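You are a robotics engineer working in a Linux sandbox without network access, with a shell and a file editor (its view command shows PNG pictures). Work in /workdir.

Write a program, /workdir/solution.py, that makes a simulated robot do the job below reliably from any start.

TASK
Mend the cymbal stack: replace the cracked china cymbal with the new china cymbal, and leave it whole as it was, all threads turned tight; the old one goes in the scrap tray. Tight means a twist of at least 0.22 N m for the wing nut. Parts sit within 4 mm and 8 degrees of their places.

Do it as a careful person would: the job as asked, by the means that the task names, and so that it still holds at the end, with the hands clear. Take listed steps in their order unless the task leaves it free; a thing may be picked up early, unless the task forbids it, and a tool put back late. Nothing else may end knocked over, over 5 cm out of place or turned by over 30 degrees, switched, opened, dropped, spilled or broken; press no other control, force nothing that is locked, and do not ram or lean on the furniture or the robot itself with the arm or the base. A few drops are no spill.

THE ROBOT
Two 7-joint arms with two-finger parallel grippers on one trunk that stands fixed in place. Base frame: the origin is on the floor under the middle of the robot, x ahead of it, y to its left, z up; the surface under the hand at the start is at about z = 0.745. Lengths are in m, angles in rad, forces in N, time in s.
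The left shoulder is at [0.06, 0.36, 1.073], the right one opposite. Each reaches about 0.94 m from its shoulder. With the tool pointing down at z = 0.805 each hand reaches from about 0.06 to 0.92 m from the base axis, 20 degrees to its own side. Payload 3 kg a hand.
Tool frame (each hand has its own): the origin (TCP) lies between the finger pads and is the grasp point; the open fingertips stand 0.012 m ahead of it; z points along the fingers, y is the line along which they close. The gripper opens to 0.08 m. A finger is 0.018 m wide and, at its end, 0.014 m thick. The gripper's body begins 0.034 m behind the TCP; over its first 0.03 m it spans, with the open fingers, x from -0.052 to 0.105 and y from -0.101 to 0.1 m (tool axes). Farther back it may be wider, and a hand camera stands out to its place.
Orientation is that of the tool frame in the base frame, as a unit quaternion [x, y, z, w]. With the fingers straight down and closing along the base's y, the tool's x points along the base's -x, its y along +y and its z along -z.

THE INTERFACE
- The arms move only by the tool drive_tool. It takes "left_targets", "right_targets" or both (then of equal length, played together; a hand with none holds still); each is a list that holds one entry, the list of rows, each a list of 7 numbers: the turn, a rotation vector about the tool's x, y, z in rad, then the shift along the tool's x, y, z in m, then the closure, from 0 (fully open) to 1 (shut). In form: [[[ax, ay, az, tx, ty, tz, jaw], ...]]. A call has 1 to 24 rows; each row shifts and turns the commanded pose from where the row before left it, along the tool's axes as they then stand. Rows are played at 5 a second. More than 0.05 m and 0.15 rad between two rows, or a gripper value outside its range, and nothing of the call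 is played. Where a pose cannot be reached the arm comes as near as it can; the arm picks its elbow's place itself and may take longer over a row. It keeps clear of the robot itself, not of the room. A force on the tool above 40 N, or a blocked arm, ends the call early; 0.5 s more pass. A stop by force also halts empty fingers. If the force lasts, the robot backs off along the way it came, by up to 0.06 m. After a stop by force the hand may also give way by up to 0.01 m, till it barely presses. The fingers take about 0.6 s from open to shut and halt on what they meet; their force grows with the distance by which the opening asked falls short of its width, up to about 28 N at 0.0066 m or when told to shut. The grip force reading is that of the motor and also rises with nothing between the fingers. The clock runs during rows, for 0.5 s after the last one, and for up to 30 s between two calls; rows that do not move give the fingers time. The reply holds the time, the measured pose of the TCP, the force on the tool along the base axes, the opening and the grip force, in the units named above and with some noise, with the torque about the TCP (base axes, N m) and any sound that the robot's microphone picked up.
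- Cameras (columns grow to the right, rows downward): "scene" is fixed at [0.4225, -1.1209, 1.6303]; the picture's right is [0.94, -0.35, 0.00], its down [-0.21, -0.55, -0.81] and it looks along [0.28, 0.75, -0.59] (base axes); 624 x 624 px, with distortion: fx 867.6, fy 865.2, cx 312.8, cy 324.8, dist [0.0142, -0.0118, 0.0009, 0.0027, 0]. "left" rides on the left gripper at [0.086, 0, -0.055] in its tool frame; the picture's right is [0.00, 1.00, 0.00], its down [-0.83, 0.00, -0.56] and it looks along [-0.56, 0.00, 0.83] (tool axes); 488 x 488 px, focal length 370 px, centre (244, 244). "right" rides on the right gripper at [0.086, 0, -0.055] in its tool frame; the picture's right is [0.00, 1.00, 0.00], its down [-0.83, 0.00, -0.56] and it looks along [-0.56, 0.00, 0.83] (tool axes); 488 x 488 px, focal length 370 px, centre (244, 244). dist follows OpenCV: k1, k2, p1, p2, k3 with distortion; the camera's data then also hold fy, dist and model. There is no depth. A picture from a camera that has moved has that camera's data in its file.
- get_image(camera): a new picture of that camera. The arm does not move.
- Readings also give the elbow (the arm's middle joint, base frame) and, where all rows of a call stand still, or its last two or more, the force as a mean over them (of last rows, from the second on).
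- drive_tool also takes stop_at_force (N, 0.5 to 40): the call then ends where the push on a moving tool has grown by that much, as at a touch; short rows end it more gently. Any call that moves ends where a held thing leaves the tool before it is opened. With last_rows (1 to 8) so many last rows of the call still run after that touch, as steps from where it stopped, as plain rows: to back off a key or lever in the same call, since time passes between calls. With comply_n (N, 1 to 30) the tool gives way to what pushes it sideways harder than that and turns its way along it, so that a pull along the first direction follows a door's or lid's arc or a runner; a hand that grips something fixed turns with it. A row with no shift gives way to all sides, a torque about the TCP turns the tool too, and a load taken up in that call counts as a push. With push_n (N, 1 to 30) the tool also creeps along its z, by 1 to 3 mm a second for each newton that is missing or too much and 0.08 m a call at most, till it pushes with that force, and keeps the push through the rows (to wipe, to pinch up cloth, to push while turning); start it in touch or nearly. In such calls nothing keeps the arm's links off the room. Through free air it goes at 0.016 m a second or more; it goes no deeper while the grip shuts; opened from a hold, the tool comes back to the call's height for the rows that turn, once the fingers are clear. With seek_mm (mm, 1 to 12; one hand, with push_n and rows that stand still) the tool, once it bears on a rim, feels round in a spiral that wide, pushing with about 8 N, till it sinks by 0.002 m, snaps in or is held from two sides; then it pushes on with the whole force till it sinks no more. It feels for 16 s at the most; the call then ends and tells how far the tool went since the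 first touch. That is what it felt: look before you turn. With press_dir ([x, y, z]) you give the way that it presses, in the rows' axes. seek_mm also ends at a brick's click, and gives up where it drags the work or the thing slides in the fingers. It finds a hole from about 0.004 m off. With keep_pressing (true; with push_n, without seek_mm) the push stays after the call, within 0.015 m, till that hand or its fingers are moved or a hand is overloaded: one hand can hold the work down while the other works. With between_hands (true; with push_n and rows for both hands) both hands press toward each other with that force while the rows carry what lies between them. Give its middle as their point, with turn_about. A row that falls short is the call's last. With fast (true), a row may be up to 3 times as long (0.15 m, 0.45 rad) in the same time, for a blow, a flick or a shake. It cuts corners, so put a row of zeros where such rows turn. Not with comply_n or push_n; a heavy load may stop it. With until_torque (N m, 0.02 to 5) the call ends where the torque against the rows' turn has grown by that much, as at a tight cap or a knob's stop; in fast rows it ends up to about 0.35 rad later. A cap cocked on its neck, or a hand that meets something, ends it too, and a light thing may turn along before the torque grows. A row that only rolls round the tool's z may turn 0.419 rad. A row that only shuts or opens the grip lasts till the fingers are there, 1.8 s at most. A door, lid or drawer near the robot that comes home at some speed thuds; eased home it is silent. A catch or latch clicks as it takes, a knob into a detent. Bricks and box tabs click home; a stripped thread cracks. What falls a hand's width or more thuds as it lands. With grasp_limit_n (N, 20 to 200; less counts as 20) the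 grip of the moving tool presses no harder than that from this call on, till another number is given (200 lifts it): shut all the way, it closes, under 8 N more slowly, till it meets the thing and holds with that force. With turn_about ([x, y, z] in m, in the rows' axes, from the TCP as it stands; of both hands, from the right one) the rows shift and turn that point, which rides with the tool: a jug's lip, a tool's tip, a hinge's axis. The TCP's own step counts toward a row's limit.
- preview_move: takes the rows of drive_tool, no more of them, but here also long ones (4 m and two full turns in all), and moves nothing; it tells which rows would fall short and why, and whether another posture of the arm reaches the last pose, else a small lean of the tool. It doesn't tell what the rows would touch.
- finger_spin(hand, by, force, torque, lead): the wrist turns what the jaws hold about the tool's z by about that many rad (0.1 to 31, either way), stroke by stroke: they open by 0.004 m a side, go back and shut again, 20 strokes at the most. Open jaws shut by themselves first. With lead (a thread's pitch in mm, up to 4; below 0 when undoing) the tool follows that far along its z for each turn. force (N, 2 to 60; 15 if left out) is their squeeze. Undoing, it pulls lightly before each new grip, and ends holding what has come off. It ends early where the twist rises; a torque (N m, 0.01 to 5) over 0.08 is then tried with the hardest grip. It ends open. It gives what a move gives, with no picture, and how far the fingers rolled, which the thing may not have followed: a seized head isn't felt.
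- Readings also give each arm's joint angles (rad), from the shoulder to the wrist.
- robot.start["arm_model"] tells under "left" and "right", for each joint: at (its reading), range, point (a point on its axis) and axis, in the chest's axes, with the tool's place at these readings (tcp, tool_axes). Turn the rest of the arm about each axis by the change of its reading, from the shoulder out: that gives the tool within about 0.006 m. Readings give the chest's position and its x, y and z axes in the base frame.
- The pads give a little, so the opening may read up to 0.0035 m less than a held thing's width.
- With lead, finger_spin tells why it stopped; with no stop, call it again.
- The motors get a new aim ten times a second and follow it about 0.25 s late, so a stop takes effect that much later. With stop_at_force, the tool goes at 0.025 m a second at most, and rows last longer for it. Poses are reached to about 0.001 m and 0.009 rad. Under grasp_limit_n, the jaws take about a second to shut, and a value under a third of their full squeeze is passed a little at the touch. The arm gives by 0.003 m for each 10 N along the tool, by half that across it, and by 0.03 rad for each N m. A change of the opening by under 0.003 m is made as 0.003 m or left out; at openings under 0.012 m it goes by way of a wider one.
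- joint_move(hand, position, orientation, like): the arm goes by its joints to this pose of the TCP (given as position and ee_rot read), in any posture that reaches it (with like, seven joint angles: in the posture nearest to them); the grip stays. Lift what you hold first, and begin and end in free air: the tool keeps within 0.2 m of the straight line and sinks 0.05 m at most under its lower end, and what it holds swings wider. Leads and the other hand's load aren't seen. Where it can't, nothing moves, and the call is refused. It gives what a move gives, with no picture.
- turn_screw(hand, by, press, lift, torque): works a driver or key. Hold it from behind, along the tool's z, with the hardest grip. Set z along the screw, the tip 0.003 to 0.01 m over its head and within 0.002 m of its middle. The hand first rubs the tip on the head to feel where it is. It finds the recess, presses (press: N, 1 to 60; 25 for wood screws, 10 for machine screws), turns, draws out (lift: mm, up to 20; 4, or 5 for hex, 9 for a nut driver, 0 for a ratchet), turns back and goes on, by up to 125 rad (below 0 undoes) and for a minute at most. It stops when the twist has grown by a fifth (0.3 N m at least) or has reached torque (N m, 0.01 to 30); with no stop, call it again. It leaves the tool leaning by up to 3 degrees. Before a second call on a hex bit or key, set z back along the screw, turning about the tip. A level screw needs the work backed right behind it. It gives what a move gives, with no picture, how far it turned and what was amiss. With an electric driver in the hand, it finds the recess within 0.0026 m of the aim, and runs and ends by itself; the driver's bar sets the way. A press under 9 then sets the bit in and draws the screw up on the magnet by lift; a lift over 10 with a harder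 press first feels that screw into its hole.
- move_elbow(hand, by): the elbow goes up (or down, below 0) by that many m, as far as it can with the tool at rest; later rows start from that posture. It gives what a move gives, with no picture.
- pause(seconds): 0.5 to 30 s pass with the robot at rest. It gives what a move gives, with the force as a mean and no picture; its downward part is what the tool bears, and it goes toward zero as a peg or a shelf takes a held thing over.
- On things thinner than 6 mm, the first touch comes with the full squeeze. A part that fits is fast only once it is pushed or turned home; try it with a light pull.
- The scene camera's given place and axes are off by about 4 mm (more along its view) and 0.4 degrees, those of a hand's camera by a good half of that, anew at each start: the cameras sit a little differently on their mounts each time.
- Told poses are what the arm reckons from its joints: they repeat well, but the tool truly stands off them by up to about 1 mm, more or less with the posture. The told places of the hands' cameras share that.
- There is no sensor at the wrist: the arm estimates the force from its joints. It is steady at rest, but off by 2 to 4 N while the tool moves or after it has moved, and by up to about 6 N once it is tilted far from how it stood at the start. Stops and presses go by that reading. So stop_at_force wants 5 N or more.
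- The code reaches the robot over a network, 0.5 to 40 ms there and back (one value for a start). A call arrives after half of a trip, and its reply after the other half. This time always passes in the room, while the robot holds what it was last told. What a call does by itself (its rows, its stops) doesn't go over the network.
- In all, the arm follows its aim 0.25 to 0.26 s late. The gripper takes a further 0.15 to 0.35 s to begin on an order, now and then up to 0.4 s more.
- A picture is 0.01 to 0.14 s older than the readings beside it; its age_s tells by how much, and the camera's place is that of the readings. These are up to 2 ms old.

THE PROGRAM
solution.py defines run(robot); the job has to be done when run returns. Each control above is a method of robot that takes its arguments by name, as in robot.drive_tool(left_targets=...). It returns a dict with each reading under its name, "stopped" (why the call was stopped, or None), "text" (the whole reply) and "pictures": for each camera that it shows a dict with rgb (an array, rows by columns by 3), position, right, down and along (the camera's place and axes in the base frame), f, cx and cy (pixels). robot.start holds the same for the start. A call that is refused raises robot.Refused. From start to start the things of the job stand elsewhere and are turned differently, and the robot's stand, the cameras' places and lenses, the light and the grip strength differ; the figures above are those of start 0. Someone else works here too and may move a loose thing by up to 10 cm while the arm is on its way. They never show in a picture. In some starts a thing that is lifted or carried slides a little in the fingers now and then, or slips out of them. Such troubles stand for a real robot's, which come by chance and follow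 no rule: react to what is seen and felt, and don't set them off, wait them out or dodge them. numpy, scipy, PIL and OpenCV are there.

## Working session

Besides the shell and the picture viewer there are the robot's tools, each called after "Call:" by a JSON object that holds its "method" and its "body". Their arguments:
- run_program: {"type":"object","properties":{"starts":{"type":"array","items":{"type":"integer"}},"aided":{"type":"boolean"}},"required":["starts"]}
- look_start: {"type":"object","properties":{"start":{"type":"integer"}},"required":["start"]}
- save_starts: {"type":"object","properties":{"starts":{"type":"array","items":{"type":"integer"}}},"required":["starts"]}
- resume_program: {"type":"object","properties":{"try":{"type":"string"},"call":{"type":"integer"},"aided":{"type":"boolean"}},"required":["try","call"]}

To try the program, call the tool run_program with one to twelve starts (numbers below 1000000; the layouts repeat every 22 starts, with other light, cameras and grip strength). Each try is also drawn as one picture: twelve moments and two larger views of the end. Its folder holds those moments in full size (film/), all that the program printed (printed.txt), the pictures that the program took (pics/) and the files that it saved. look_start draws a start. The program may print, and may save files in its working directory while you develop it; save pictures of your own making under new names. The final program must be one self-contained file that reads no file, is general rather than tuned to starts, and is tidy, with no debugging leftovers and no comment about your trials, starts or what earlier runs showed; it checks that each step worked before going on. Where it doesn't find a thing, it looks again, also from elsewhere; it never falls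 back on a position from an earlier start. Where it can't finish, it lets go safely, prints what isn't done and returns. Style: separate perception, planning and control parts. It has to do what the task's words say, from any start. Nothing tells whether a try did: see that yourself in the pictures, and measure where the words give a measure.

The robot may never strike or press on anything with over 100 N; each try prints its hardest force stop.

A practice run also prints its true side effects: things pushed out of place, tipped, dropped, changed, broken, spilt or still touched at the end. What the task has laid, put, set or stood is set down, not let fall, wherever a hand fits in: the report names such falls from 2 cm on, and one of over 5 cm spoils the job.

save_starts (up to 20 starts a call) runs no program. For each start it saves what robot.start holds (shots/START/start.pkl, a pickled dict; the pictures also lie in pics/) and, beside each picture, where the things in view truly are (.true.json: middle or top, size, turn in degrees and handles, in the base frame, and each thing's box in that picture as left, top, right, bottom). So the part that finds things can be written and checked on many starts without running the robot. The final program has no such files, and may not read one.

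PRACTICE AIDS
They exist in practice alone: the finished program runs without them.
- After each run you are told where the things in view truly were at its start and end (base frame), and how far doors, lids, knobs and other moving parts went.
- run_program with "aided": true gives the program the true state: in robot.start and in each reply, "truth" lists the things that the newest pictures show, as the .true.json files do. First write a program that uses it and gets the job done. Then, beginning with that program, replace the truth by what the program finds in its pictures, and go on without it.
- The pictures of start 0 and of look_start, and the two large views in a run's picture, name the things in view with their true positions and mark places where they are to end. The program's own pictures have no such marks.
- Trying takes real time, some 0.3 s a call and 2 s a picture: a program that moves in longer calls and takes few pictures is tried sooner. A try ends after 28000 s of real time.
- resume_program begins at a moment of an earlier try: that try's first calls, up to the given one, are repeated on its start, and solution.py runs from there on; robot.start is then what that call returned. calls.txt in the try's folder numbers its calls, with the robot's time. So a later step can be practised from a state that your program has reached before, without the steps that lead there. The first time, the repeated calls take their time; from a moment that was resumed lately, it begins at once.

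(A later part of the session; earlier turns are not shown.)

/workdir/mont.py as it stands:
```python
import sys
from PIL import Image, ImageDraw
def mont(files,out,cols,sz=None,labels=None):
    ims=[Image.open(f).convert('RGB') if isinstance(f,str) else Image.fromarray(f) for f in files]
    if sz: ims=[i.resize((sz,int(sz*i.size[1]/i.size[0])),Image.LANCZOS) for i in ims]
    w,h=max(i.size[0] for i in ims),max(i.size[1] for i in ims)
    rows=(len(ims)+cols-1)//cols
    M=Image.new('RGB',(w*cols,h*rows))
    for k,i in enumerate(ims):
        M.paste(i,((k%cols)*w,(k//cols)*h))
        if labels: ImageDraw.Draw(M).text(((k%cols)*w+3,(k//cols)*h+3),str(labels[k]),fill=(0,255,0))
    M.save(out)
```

View /workdir/m1.png

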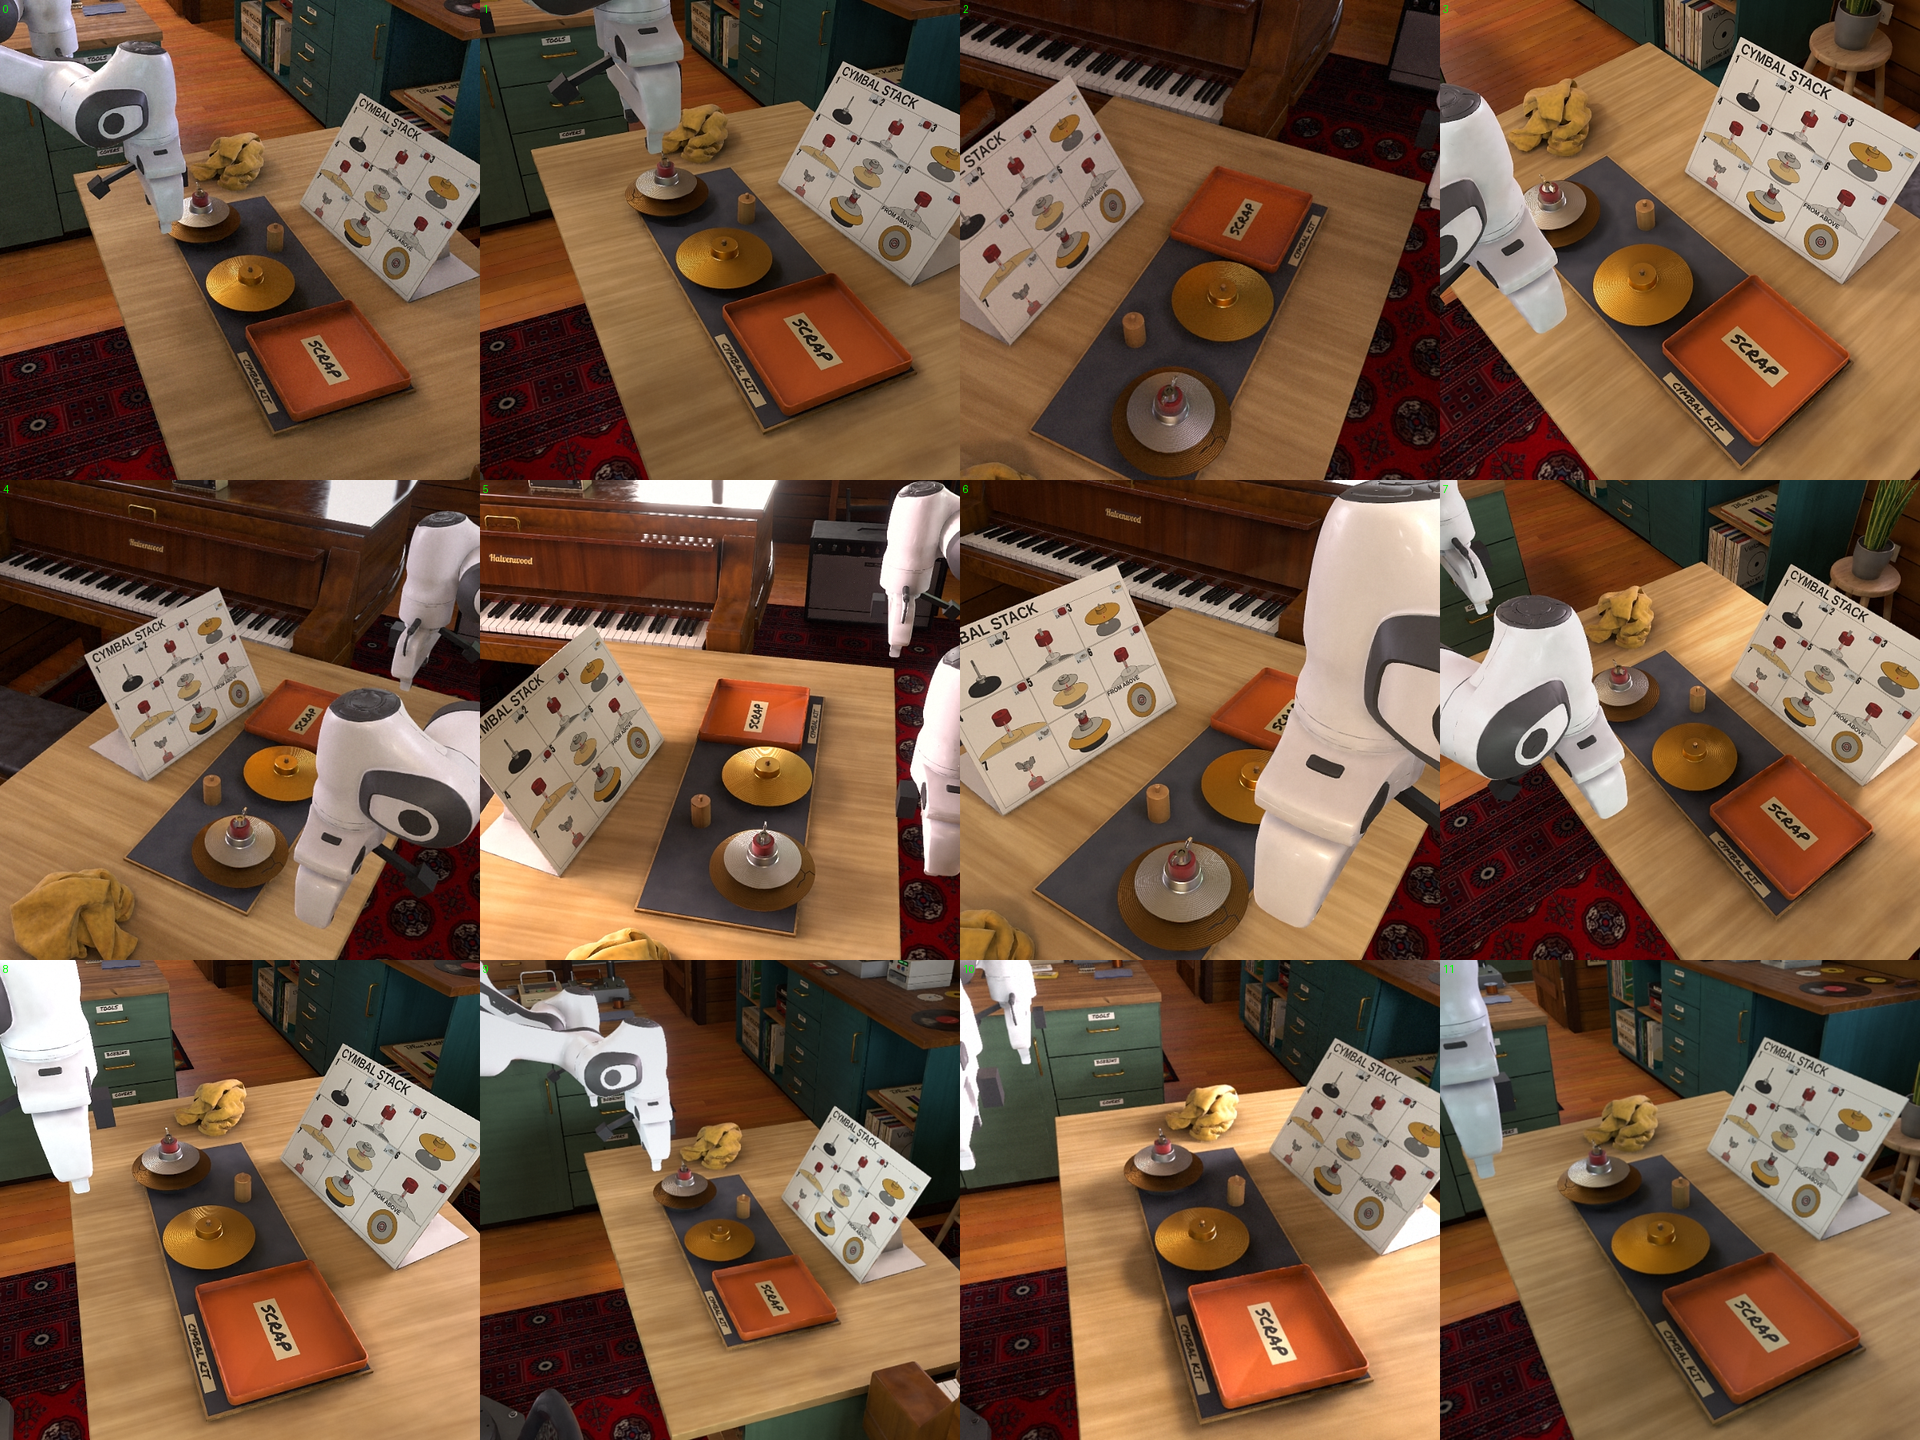

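View /workdir/m2.png

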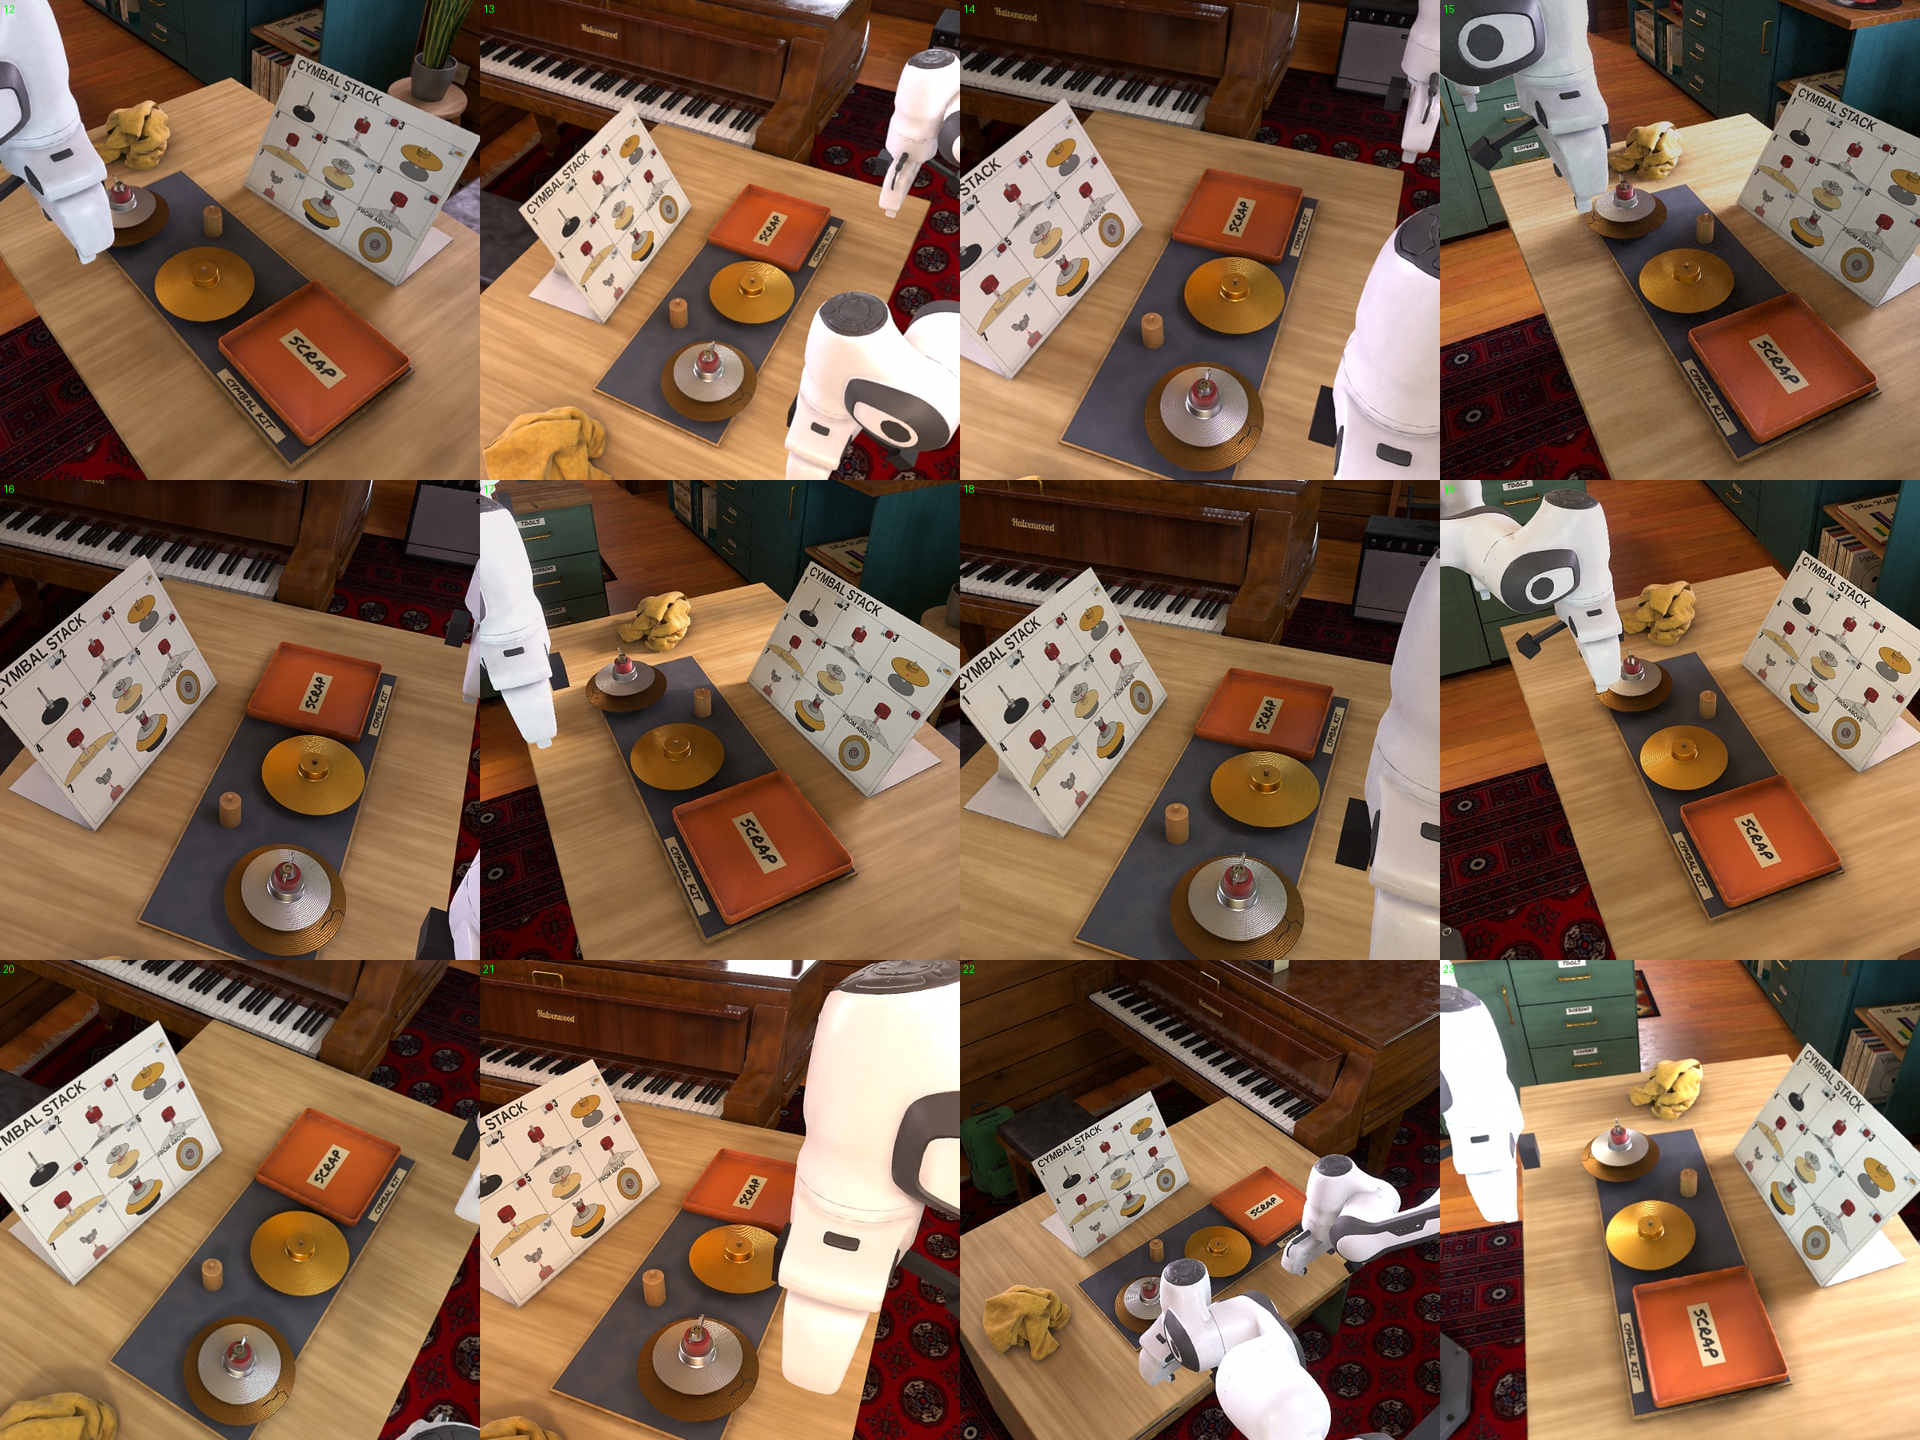

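```bash
cd /workdir; python3 -c "
from PIL import Image
from mont import *
import numpy as np
a=Image.open('shots/6/pics/000_scene.png').crop((0,100,320,440)).resize((960,1020),Image.LANCZOS)
b=Image.open('shots/3/pics/000_scene.png').crop((310,40,624,380)).resize((942,1020),Image.LANCZOS)
mont([np.array(a.convert('RGB')),np.array(b.convert('RGB'))],'m1.png',2)
mont([f'shots/{s}/pics/000_{c}.png' for s in [1,2,5,7,9,11] for c in ['right','left']],'m2.png',4)
"
```

```text
(no output)
```

View /workdir/m1.png

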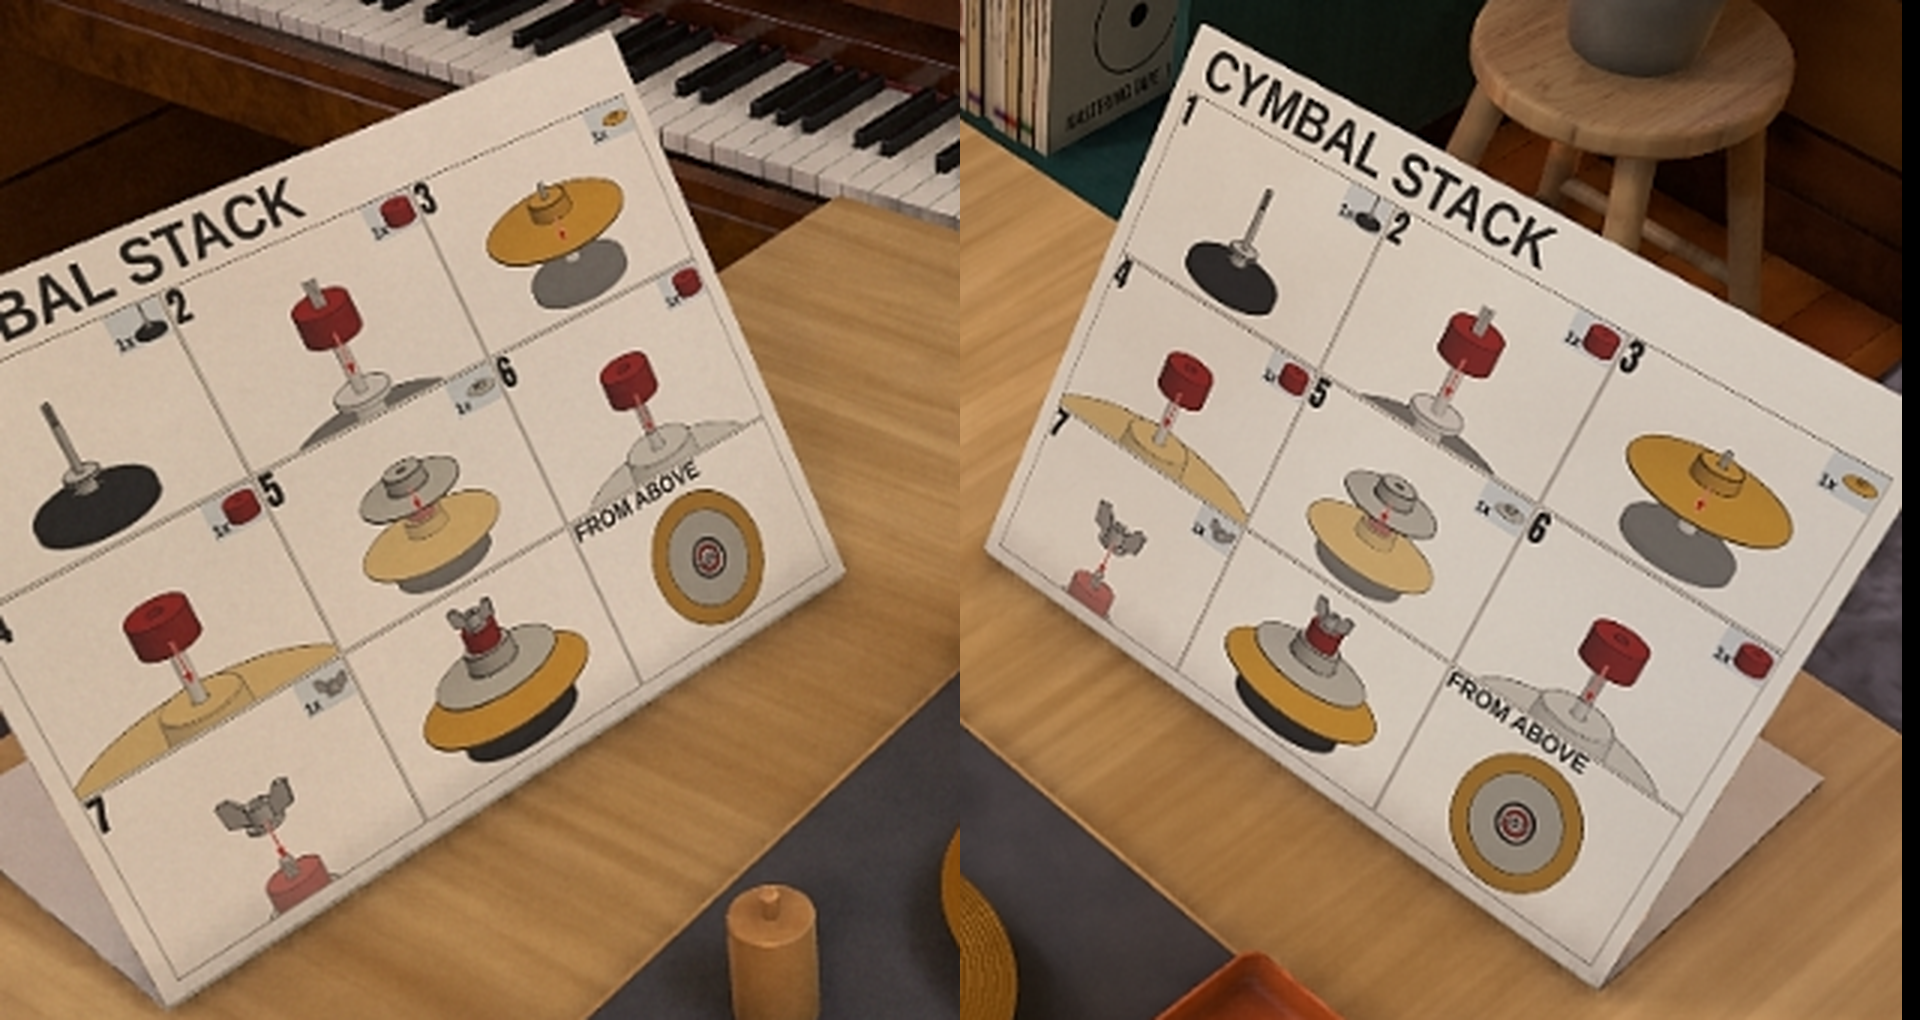

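View /workdir/m2.png

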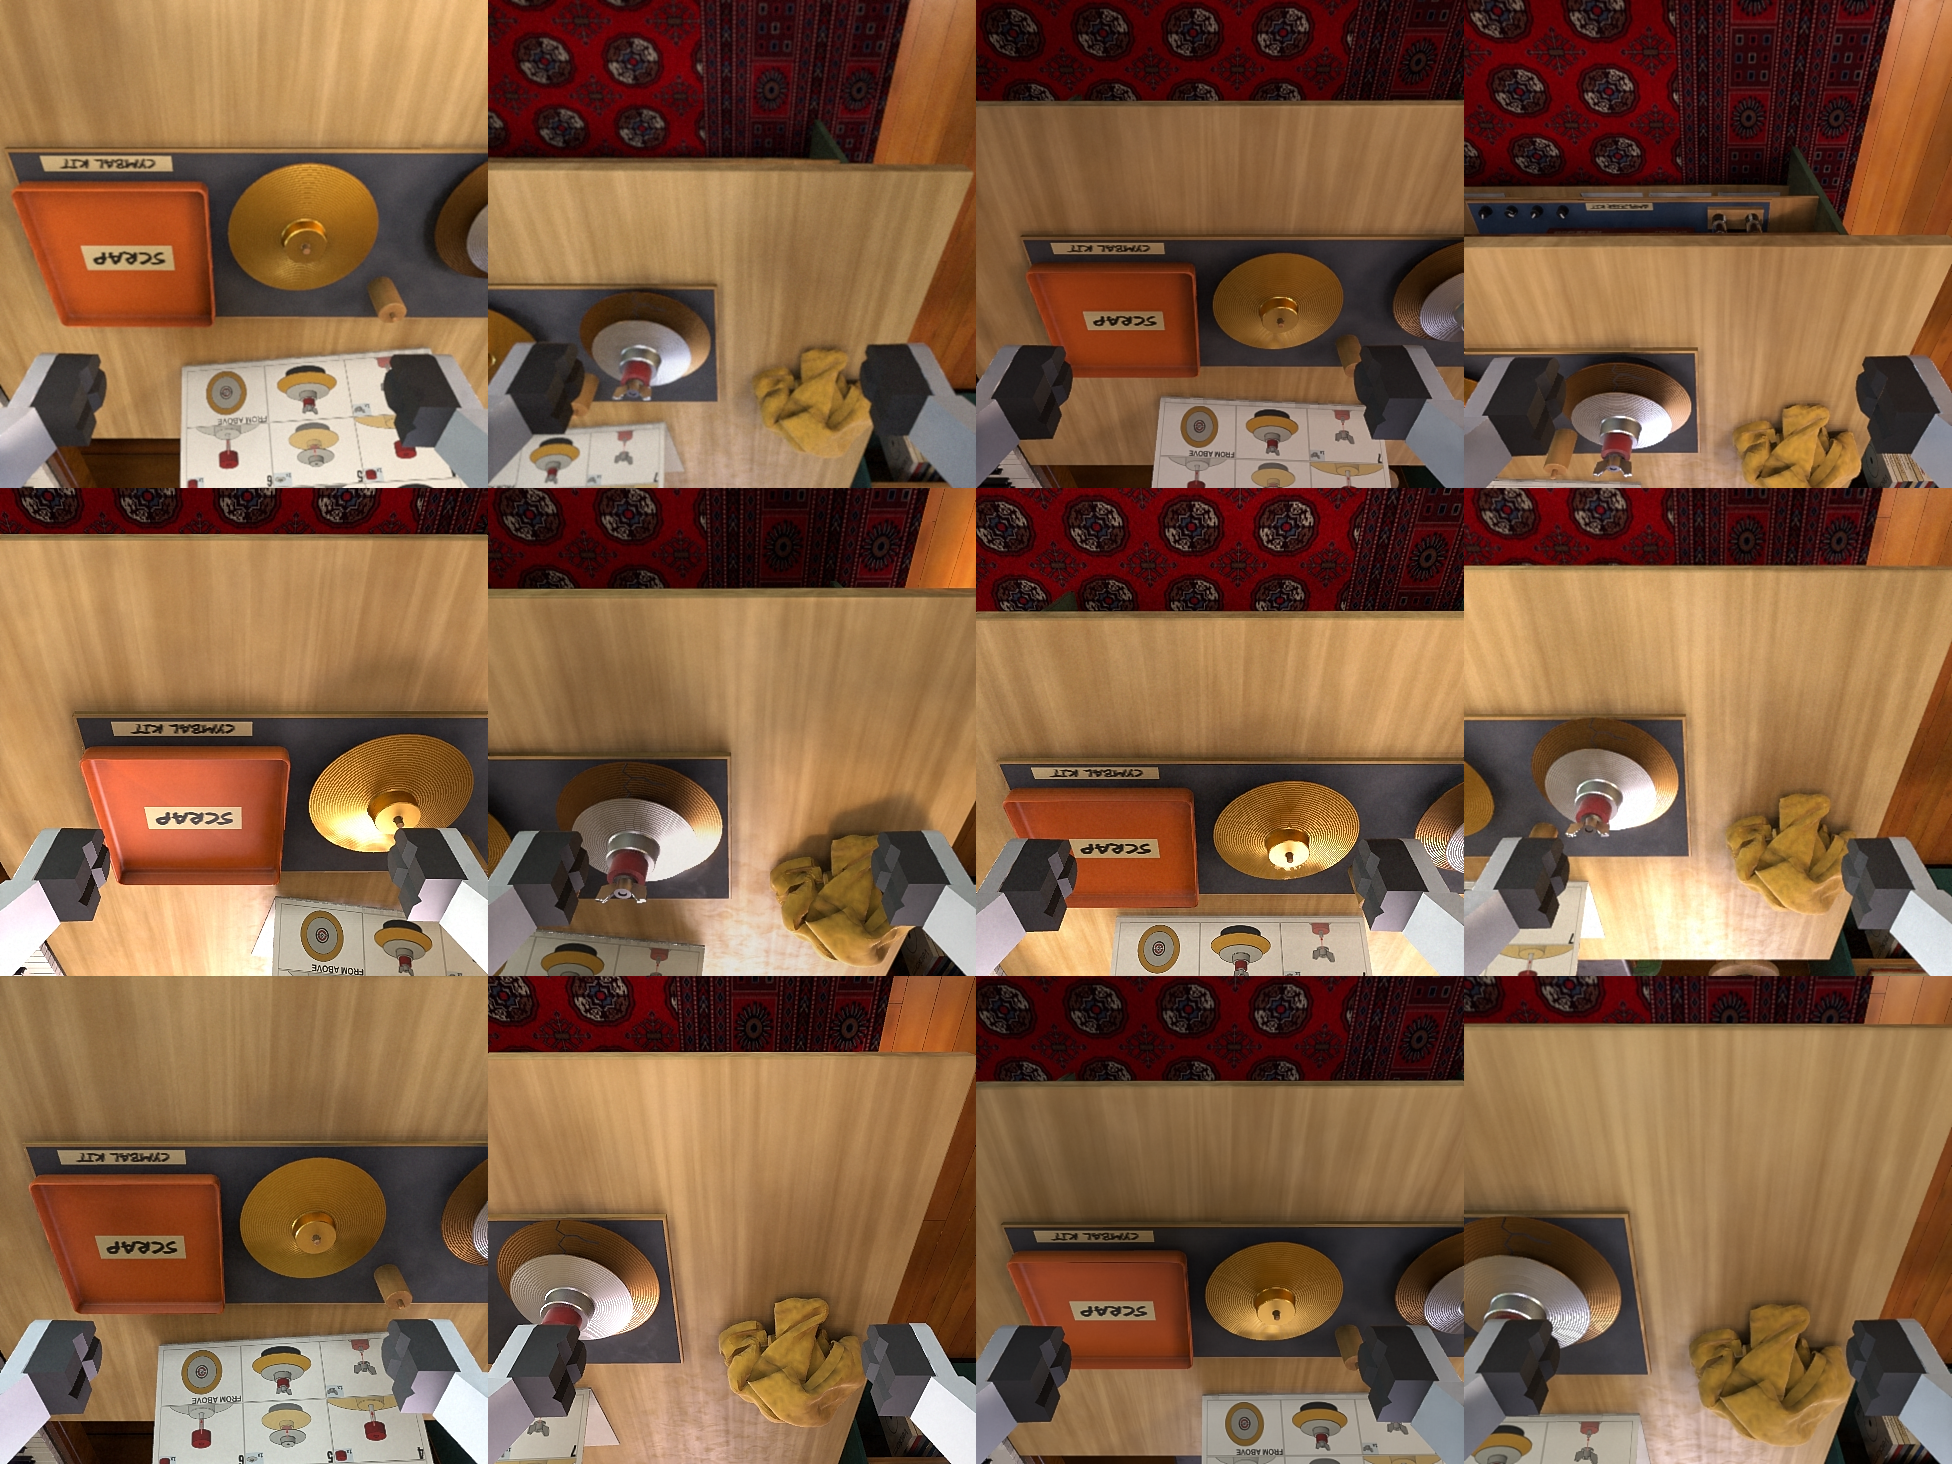

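```bash
cd /workdir; cat > explore_base.py <<'E'
import numpy as np, pickle, os
from scipy.spatial.transform import Rotation as Rot
DOWN=np.array([[-1.,0,0],[0,1,0],[0,0,-1]])
def ori(yaw=0,tilt=0,az=0):
    ax=np.array([np.sin(az),-np.cos(az),0])
    return Rot.from_rotvec(ax*tilt).as_matrix()@Rot.from_euler('z',yaw).as_matrix()@DOWN
class Arm:
    def __init__(s,robot,side):
        s.r=robot;s.side=side;s.upd(robot.start);s.jaw=max(0,min(1,1-s.last[side+'_opening']/0.08)); s.sync()
    def upd(s,rep):
        s.last=rep
        s.p=np.array(rep[s.side+'_position']);s.R=Rot.from_quat(rep[s.side+'_ee_rot']).as_matrix()
    def sync(s): s.cp=s.p.copy();s.cR=s.R.copy()
    def show(s,tag):
        r=s.last;k=s.side
        print(tag,'t',r['time'],'p',s.p,'err',np.round((s.p-s.cp)*1000,1),'rerr',np.round(Rot.from_matrix(s.R@s.cR.T).as_rotvec(),3),'F',r[k+'_wrist_force'],'M',r[k+'_moment'],'open',r[k+'_opening'],'gf',r[k+'_grasp_force'],'stop',r['stopped'],'pics',list(r.get('pictures',{})))
    def rows(s,p,R,step=0.04,astep=0.12):
        rv=Rot.from_matrix(s.cR.T@R).as_rotvec()
        n=int(max(1,np.ceil(np.linalg.norm(p-s.cp)/step),np.ceil(np.linalg.norm(rv)/astep)))
        rows=[];Rk=s.cR
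        for i in range(n):
            rows.append([*(rv/n),*(Rk.T@(p-s.cp)/n),s.jaw]);Rk=Rk@Rot.from_rotvec(rv/n).as_matrix()
        return [[float(v) for v in r] for r in rows]
    def move(s,p,R=None,step=0.04,hold=0,**kw):
        p=np.array(p,float);R=s.cR if R is None else R
        rows=s.rows(p,R,step)+[[0,0,0,0,0,0,s.jaw]]*hold
        for i in range(0,len(rows),24):
            s.upd(s.r.drive_tool(**{s.side+'_targets':[rows[i:i+24]]},**kw))
            if s.last['stopped']: break
        s.cp=p;s.cR=R
        s.show('move')
        if s.last['stopped']: s.sync()
    def grip(s,w,**kw):
        s.jaw=float(1-w/0.08)
        s.upd(s.r.drive_tool(**{s.side+'_targets':[[[0,0,0,0,0,0,s.jaw]]]},**kw));s.show('grip')
    def pic(s,cam=None):
        r=s.r.get_image(camera=cam or s.side);s.upd(r);return r['pictures'][cam or s.side]
E
cat explore_base.py > solution.py; cat >> solution.py <<'E'
def run(robot):
    print(os.getcwd(), os.listdir('.'), dir(robot))
    print(robot.start.get('truth'))
    L=Arm(robot,'left');R=Arm(robot,'right')
    c=np.array([0.785,0.095,0])
    az=np.arctan2(c[1]-0.36,c[0]-0.06)
    L.move([0.70,0.095,0.98],ori(0));print(L.last['text']);L.pic();print(L.last['text'])
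    L.move([0.785,0.095,0.95],ori(0));L.pic()
    L.move([0.785,0.095,0.90],ori(0));L.pic()
    L.move([0.785,0.095,0.90],ori(np.pi/2));L.pic()
    L.move([0.785,0.095,0.90],ori(0));
    L.move([0.785,0.095,0.90],ori(-np.pi/2));L.pic()
    L.move([0.70,0.095,0.95],ori(0))
    L.move([0.70,0.095,0.87],ori(0));L.pic()
    L.move([0.66,0.095,0.90],ori(0,0.4));L.pic()
    L.move([0.66,0.095,0.85],ori(0,0.4));L.pic()
    L.move([0.66,0.095,0.98],ori(0,0))
    L.grip(0.04);L.pic();L.grip(0.0);L.pic()
    R.move([0.75,-0.15,0.90],ori(0));R.pic()
    R.move([0.81,-0.15,0.85],ori(0));R.pic()
    R.move([0.81,-0.15,0.92],ori(0))
    r=robot.preview_move(right_targets=[[[0,0,0,-0.02,0,0,0]]*6]);print(r['text'])
E
```

```text
(no output)
```

Call:
{"method": "run_program", "body": {"starts": [1], "aided": true}}

```text
start 1: the program crashed; ended at 2 s after 2 calls; force stops 0; side effects: none; picture: runs/003_start1/film.png
truly, at the start (base frame, m): cymbal felt middle [0.785, 0.095, 0.845], turned -90.0 degrees; new china cymbal middle [0.81, -0.15, 0.796], turned -90.0 degrees; small bell cymbal middle [0.785, 0.095, 0.823], turned -90.0 degrees; wing nut middle [0.785, 0.095, 0.865], turned -90.0 degrees; cracked china cymbal middle [0.785, 0.095, 0.801], turned -90.0 degrees; scrap top [0.865, -0.377, 0.758], turned -90.0 degrees; cymbal kit board middle [0.85, -0.15, 0.783], turned -90.0 degrees; scrap tray middle [0.865, -0.377, 0.766], turned -90.0 degrees
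truly, at the end (base frame, m): cymbal felt middle [0.785, 0.095, 0.845], turned -90.0 degrees; new china cymbal middle [0.81, -0.15, 0.796], turned -90.0 degrees; small bell cymbal middle [0.785, 0.095, 0.823], turned -90.0 degrees; wing nut middle [0.785, 0.095, 0.865], turned -90.0 degrees; cracked china cymbal middle [0.785, 0.095, 0.801], turned -90.0 degrees; scrap top [0.865, -0.377, 0.758], turned -90.0 degrees; table cymbal stand middle [0.785, 0.095, 0.81], turned -90.0 degrees; cymbal kit board middle [0.85, -0.15, 0.783], turned -90.0 degrees; yellow band t-shirt middle [0.962, 0.358, 0.78], its own corners (two of the hem, then the upper outer ends) [[1.004, 0.384, 0.746], [0.964, 0.347, 0.746], [0.849, 0.385, 0.746], [0.932, 0.394, 0.746]], the middle of its top edge [0.93, 0.379, 0.803], 16% lying open; scrap tray middle [0.865, -0.377, 0.766], turned -90.0 degrees
ilt': 0, 'foot_top_z': [0.81, 0.836]}, {'name': 'wing nut', 'centre': [0.785, 0.095, 0.865], 'size': [0.046, 0.023, 0.022], 'yaw': -90.0, 'tilt': 0, 'foot_top_z': [0.854, 0.876]}, {'name': 'cracked china cymbal', 'centre': [0.785, 0.095, 0.801], 'size': [0.177, 0.177, 0.03], 'yaw': -90.0, 'tilt': 0, 'foot_top_z': [0.786, 0.816]}, {'name': 'scrap', 'top': [0.865, -0.377, 0.758], 'size': [0.219, 0.219], 'yaw': -90.0}, {'name': 'cymbal kit board', 'centre': [0.85, -0.15, 0.783], 'size': [0.69, 0.27, 0.076], 'yaw': -90.0, 'tilt': 0, 'foot_top_z': [0.745, 0.821]}, {'name': 'scrap tray', 'centre': [0.865, -0.377, 0.766], 'size': [0.225, 0.225, 0.025], 'yaw': -90.0, 'tilt': 0, 'foot_top_z': [0.754, 0.779]}]
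move t 2.0 p [0.6994 0.0945 0.9806] err [-0.6 -0.5  0.6] rerr [0.002 0.002 0.   ] F [-1.1, -0.4, -0.8] M [-0.12, -0.04, -0.03] open 0.0801 gf 0.1 stop None pics []
time: 2.0
left_position: [0.6994, 0.0945, 0.9806]
left_ee_rot: [0.0, 1.0, 0.001, -0.001]
left_wrist_force: [-1.1, -0.4, -0.8]
left_moment: [-0.12, -0.04, -0.03]
left_opening: 0.0801
left_grasp_force: 0.1
left_joint angles: [0.267, 0.532, 0.154, 1.559, -0.089, 1.063, 0.443]
left_elbow: [0.2789, 0.2871, 1.304]
right_position: [0.6539, -0.2204, 1.1071]
right_ee_rot: [0.0, 1.0, 0.0, 0.001]
right_wrist_force: [-0.4, 0.3, 0.7]
right_moment: [-0.22, 0.05, -0.04]
right_opening: 0.0801
right_grasp_force: 0.1
right_joint angles: [0.154, 0.166, 0.084, 1.763, -0.014, 1.211, 0.241]
right_elbow: [0.1912, -0.3329, 1.371]
left joints allow a turn about the tool's z of: [4.363, -1.745]
chest position: [-0.0002, 0.0002, 1.073]
chest axes: [[1.0, -0.0001, 0.0003], [0.0001, 1.0, -0.0001], [-0.0003, 0.0001, 1.0]]
Traceback (most recent call last):
  File "solution.py", line 44, in run
    L.move([0.70,0.095,0.98],ori(0));print(L.last['text']);L.pic();print(L.last['text'])
                                                           ~~~~~^^
  File "solution.py", line 37, in pic
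    r=s.r.get_image(camera=cam or s.side);s.upd(r);return r['pictures'][cam or s.side]
                                          ~~~~~^^^
  File "solution.py", line 12, in upd
    s.p=np.array(rep[s.side+'_position']);s.R=Rot.from_quat(rep[s.side+'_ee_rot']).as_matrix()
                 ~~~^^^^^^^^^^^^^^^^^^^^
KeyError: 'left_position'
```

```bash
cd /workdir; head -c 900 runs/003_start1/printed.txt; ls -R runs/003_start1; sed -i "s/r=s.r.get_image(camera=cam or s.side);s.upd(r);return/r=s.r.get_image(camera=cam or s.side);s.lp=r;return/" explore_base.py solution.py; sed -i "s/L.pic();print(L.last\['text'\])/L.pic();print({k:v for k,v in L.lp.items() if k!='pictures'})/; /print(robot.start.get/d" solution.py
```

```text
/workdir/runs/003_start1 ['.link', 'solution.py', 'printed.txt', 'pics'] ['Refused', '__class__', '__delattr__', '__dict__', '__dir__', '__doc__', '__eq__', '__firstlineno__', '__format__', '__ge__', '__getattr__', '__getattribute__', '__getstate__', '__gt__', '__hash__', '__init__', '__init_subclass__', '__le__', '__lt__', '__module__', '__ne__', '__new__', '__reduce__', '__reduce_ex__', '__repr__', '__setattr__', '__sizeof__', '__static_attributes__', '__str__', '__subclasshook__', '__weakref__', '_answer', '_n', 'start']
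[{'name': 'cymbal felt', 'centre': [0.785, 0.095, 0.845], 'size': [0.035, 0.035, 0.018], 'yaw': -90.0, 'tilt': 0, 'foot_top_z': [0.836, 0.854]}, {'name': 'new china cymbal', 'centre': [0.81, -0.15, 0.796], 'size': [0.177, 0.177, 0.03], 'yaw': -90.0, 'tilt': 0, 'foot_top_z': [0.781, 0.811]}, {'name': 'small bell cymbal', 'centre': [0.785, 0.095, 0.823], 'size': [0.128,runs/003_start1:
calls.txt
film
film.png
pics
printed.txt
solution.py

runs/003_start1/film:
00_0s.png
01_0s.png
02_0s.png
03_0s.png
04_0s.png
05_0s.png
06_2s.png
07_2s.png
08_2s.png
09_2s.png
10_2s.png
11_2s.png

runs/003_start1/pics:
000_left.json
000_left.png
000_right.json
000_right.png
000_scene.json
000_scene.png
002_left.json
002_left.png
```

Call:
{"method": "run_program", "body": {"starts": [1], "aided": true}}

```text
start 1: the program ran to its end; ended at 29 s after 29 calls; force stops 0; side effects: none; picture: runs/004_start1/film.png
truly, at the start (base frame, m): cymbal felt middle [0.785, 0.095, 0.845], turned -90.0 degrees; new china cymbal middle [0.81, -0.15, 0.796], turned -90.0 degrees; small bell cymbal middle [0.785, 0.095, 0.823], turned -90.0 degrees; wing nut middle [0.785, 0.095, 0.865], turned -90.0 degrees; cracked china cymbal middle [0.785, 0.095, 0.801], turned -90.0 degrees; scrap top [0.865, -0.377, 0.758], turned -90.0 degrees; cymbal kit board middle [0.85, -0.15, 0.783], turned -90.0 degrees; scrap tray middle [0.865, -0.377, 0.766], turned -90.0 degrees
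truly, at the end (base frame, m): cymbal felt middle [0.785, 0.095, 0.845], turned -90.0 degrees; new china cymbal middle [0.81, -0.15, 0.796], turned -90.0 degrees; small bell cymbal middle [0.785, 0.095, 0.823], turned -90.0 degrees; wing nut middle [0.785, 0.095, 0.865], turned -90.0 degrees; cracked china cymbal middle [0.785, 0.095, 0.801], turned -90.0 degrees; scrap top [0.865, -0.377, 0.758], turned -90.0 degrees; cymbal kit board middle [0.85, -0.15, 0.783], turned -90.0 degrees; table cymbal stand middle [0.785, 0.095, 0.81], turned -90.0 degrees; scrap tray middle [0.865, -0.377, 0.766], turned -90.0 degrees; cymbal stack leaflet middle [1.178, -0.109, 0.878], turned -83.0 degrees; yellow band t-shirt middle [0.962, 0.358, 0.78], its own corners (two of the hem, then the upper outer ends) [[1.004, 0.384, 0.746], [0.964, 0.347, 0.746], [0.849, 0.385, 0.746], [0.932, 0.394, 0.746]], the middle of its top edge [0.93, 0.379, 0.803], 16% lying open
[0.    0.002 0.   ] F [0.4, -0.9, 0.4] M [-0.14, 0.05, -0.03] open 0.0801 gf 0.0 stop None pics []
move t 4.1 p [0.785  0.095  0.9004] err [0.  0.  0.4] rerr [0. 0. 0.] F [0.3, 0.7, 0.1] M [-0.13, -0.14, 0.1] open 0.0801 gf 0.0 stop None pics []
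move t 7.5 p [0.7847 0.0949 0.9007] err [-0.3 -0.1  0.7] rerr [-0.003 -0.003  0.001] F [0.4, 0.0, -1.5] M [0.02, 0.08, -0.13] open 0.0801 gf 0.0 stop None pics []
move t 10.9 p [0.7848 0.0949 0.9008] err [-0.2 -0.1  0.8] rerr [-0.002  0.    -0.004] F [0.1, -1.5, -0.7] M [0.11, 0.02, 0.13] open 0.0801 gf 0.0 stop None pics []
move t 14.3 p [0.7846 0.0951 0.9007] err [-0.4  0.1  0.7] rerr [ 0.     0.    -0.006] F [1.0, -1.5, 0.8] M [-0.09, 0.1, -0.08] open 0.0801 gf 0.1 stop None pics []
move t 17.6 p [0.6998 0.0945 0.9507] err [-0.2 -0.5  0.7] rerr [-0.002 -0.004 -0.002] F [0.4, -0.4, 0.6] M [-0.04, 0.07, -0.27] open 0.0801 gf 0.1 stop None pics []
move t 18.6 p [0.6998 0.0951 0.871 ] err [-0.2  0.1  1. ] rerr [0. 0. 0.] F [0.6, -2.0, 0.5] M [0.06, 0.35, 0.02] open 0.0801 gf 0.1 stop None pics []
move t 20.0 p [0.6598 0.0952 0.9009] err [-0.2  0.2  0.9] rerr [ 0.001 -0.003  0.004] F [0.3, -1.9, -0.2] M [0.19, 0.02, 0.04] open 0.0801 gf 0.0 stop None pics []
move t 21.0 p [0.6601 0.0946 0.8513] err [ 0.1 -0.4  1.3] rerr [-0.001 -0.001  0.004] F [-0.2, -0.5, -1.8] M [0.04, 0.0, 0.0] open 0.0801 gf 0.0 stop None pics []
move t 22.5 p [0.6594 0.0951 0.9812] err [-0.6  0.1  1.2] rerr [-0.004  0.002 -0.002] F [1.1, -0.3, 0.6] M [-0.19, 0.01, 0.02] open 0.0801 gf 0.0 stop None pics []
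grip t 23.6 p [0.6595 0.095  0.9813] err [-0.5  0.   1.3] rerr [-0.004  0.002 -0.002] F [1.1, -0.2, 0.6] M [-0.16, 0.0, 0.03] open 0.04 gf 0.0 stop None pics []
grip t 25.0 p [0.6595 0.095  0.9812] err [-0.5  0.   1.2] rerr [-0.004  0.002 -0.002] F [1.1, -0.3, 0.6] M [-0.16, 0.0, 0.03] open 0.0 gf 18.4 stop None pics []
move t 26.8 p [ 0.7504 -0.1495  0.9002] err [0.4 0.5 0.2] rerr [0. 0. 0.] F [-0.4, 0.6, 0.6] M [0.02, -0.11, 0.04] open 0.0801 gf 0.0 stop None pics []
move t 27.8 p [ 0.8101 -0.1495  0.8509] err [0.1 0.5 0.9] rerr [0.    0.002 0.   ] F [-0.2, 3.2, 1.2] M [-0.32, 0.09, 0.19] open 0.0801 gf 0.1 stop None pics []
move t 28.8 p [ 0.8102 -0.1498  0.9201] err [0.2 0.2 0.1] rerr [ 0.    -0.002  0.   ] F [-0.3, 2.2, -0.4] M [-0.29, 0.1, 0.14] open 0.0801 gf 0.1 stop None pics []
right hand would fall short: row 2, 3, 4, 5, 6 (row 2: the arm is stretched; short by 0.012 m and 0.0 rad; no clear posture reaches the last pose from here)
```

```bash
cd /workdir; head -8 runs/004_start1/printed.txt | tail -3 | cut -c1-600; grep "'text'" runs/004_start1/printed.txt | cut -c1-500; python3 -c "
from mont import *
import glob
f=sorted(glob.glob('runs/004_start1/pics/*.png'))[3:]
mont(f,'m1.png',4,None,[x[-14:] for x in f])"
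```

```text
left_wrist_force: [-1.1, -0.4, -0.8]
left_moment: [-0.12, -0.04, -0.03]
left_opening: 0.0801
{'stopped': None, 'text': 'taken', 'taken': '', 'truth': [{'name': 'cymbal felt', 'centre': [0.785, 0.095, 0.845], 'size': [0.035, 0.035, 0.018], 'yaw': -90.0, 'tilt': 0, 'foot_top_z': [0.836, 0.854]}, {'name': 'new china cymbal', 'centre': [0.81, -0.15, 0.796], 'size': [0.177, 0.177, 0.03], 'yaw': -90.0, 'tilt': 0, 'foot_top_z': [0.781, 0.811]}, {'name': 'small bell cymbal', 'centre': [0.785, 0.095, 0.823], 'size': [0.128, 0.128, 0.026], 'yaw': -90.0, 'tilt': 0, 'foot_top_z': [0.81, 0.836]}, {'
```

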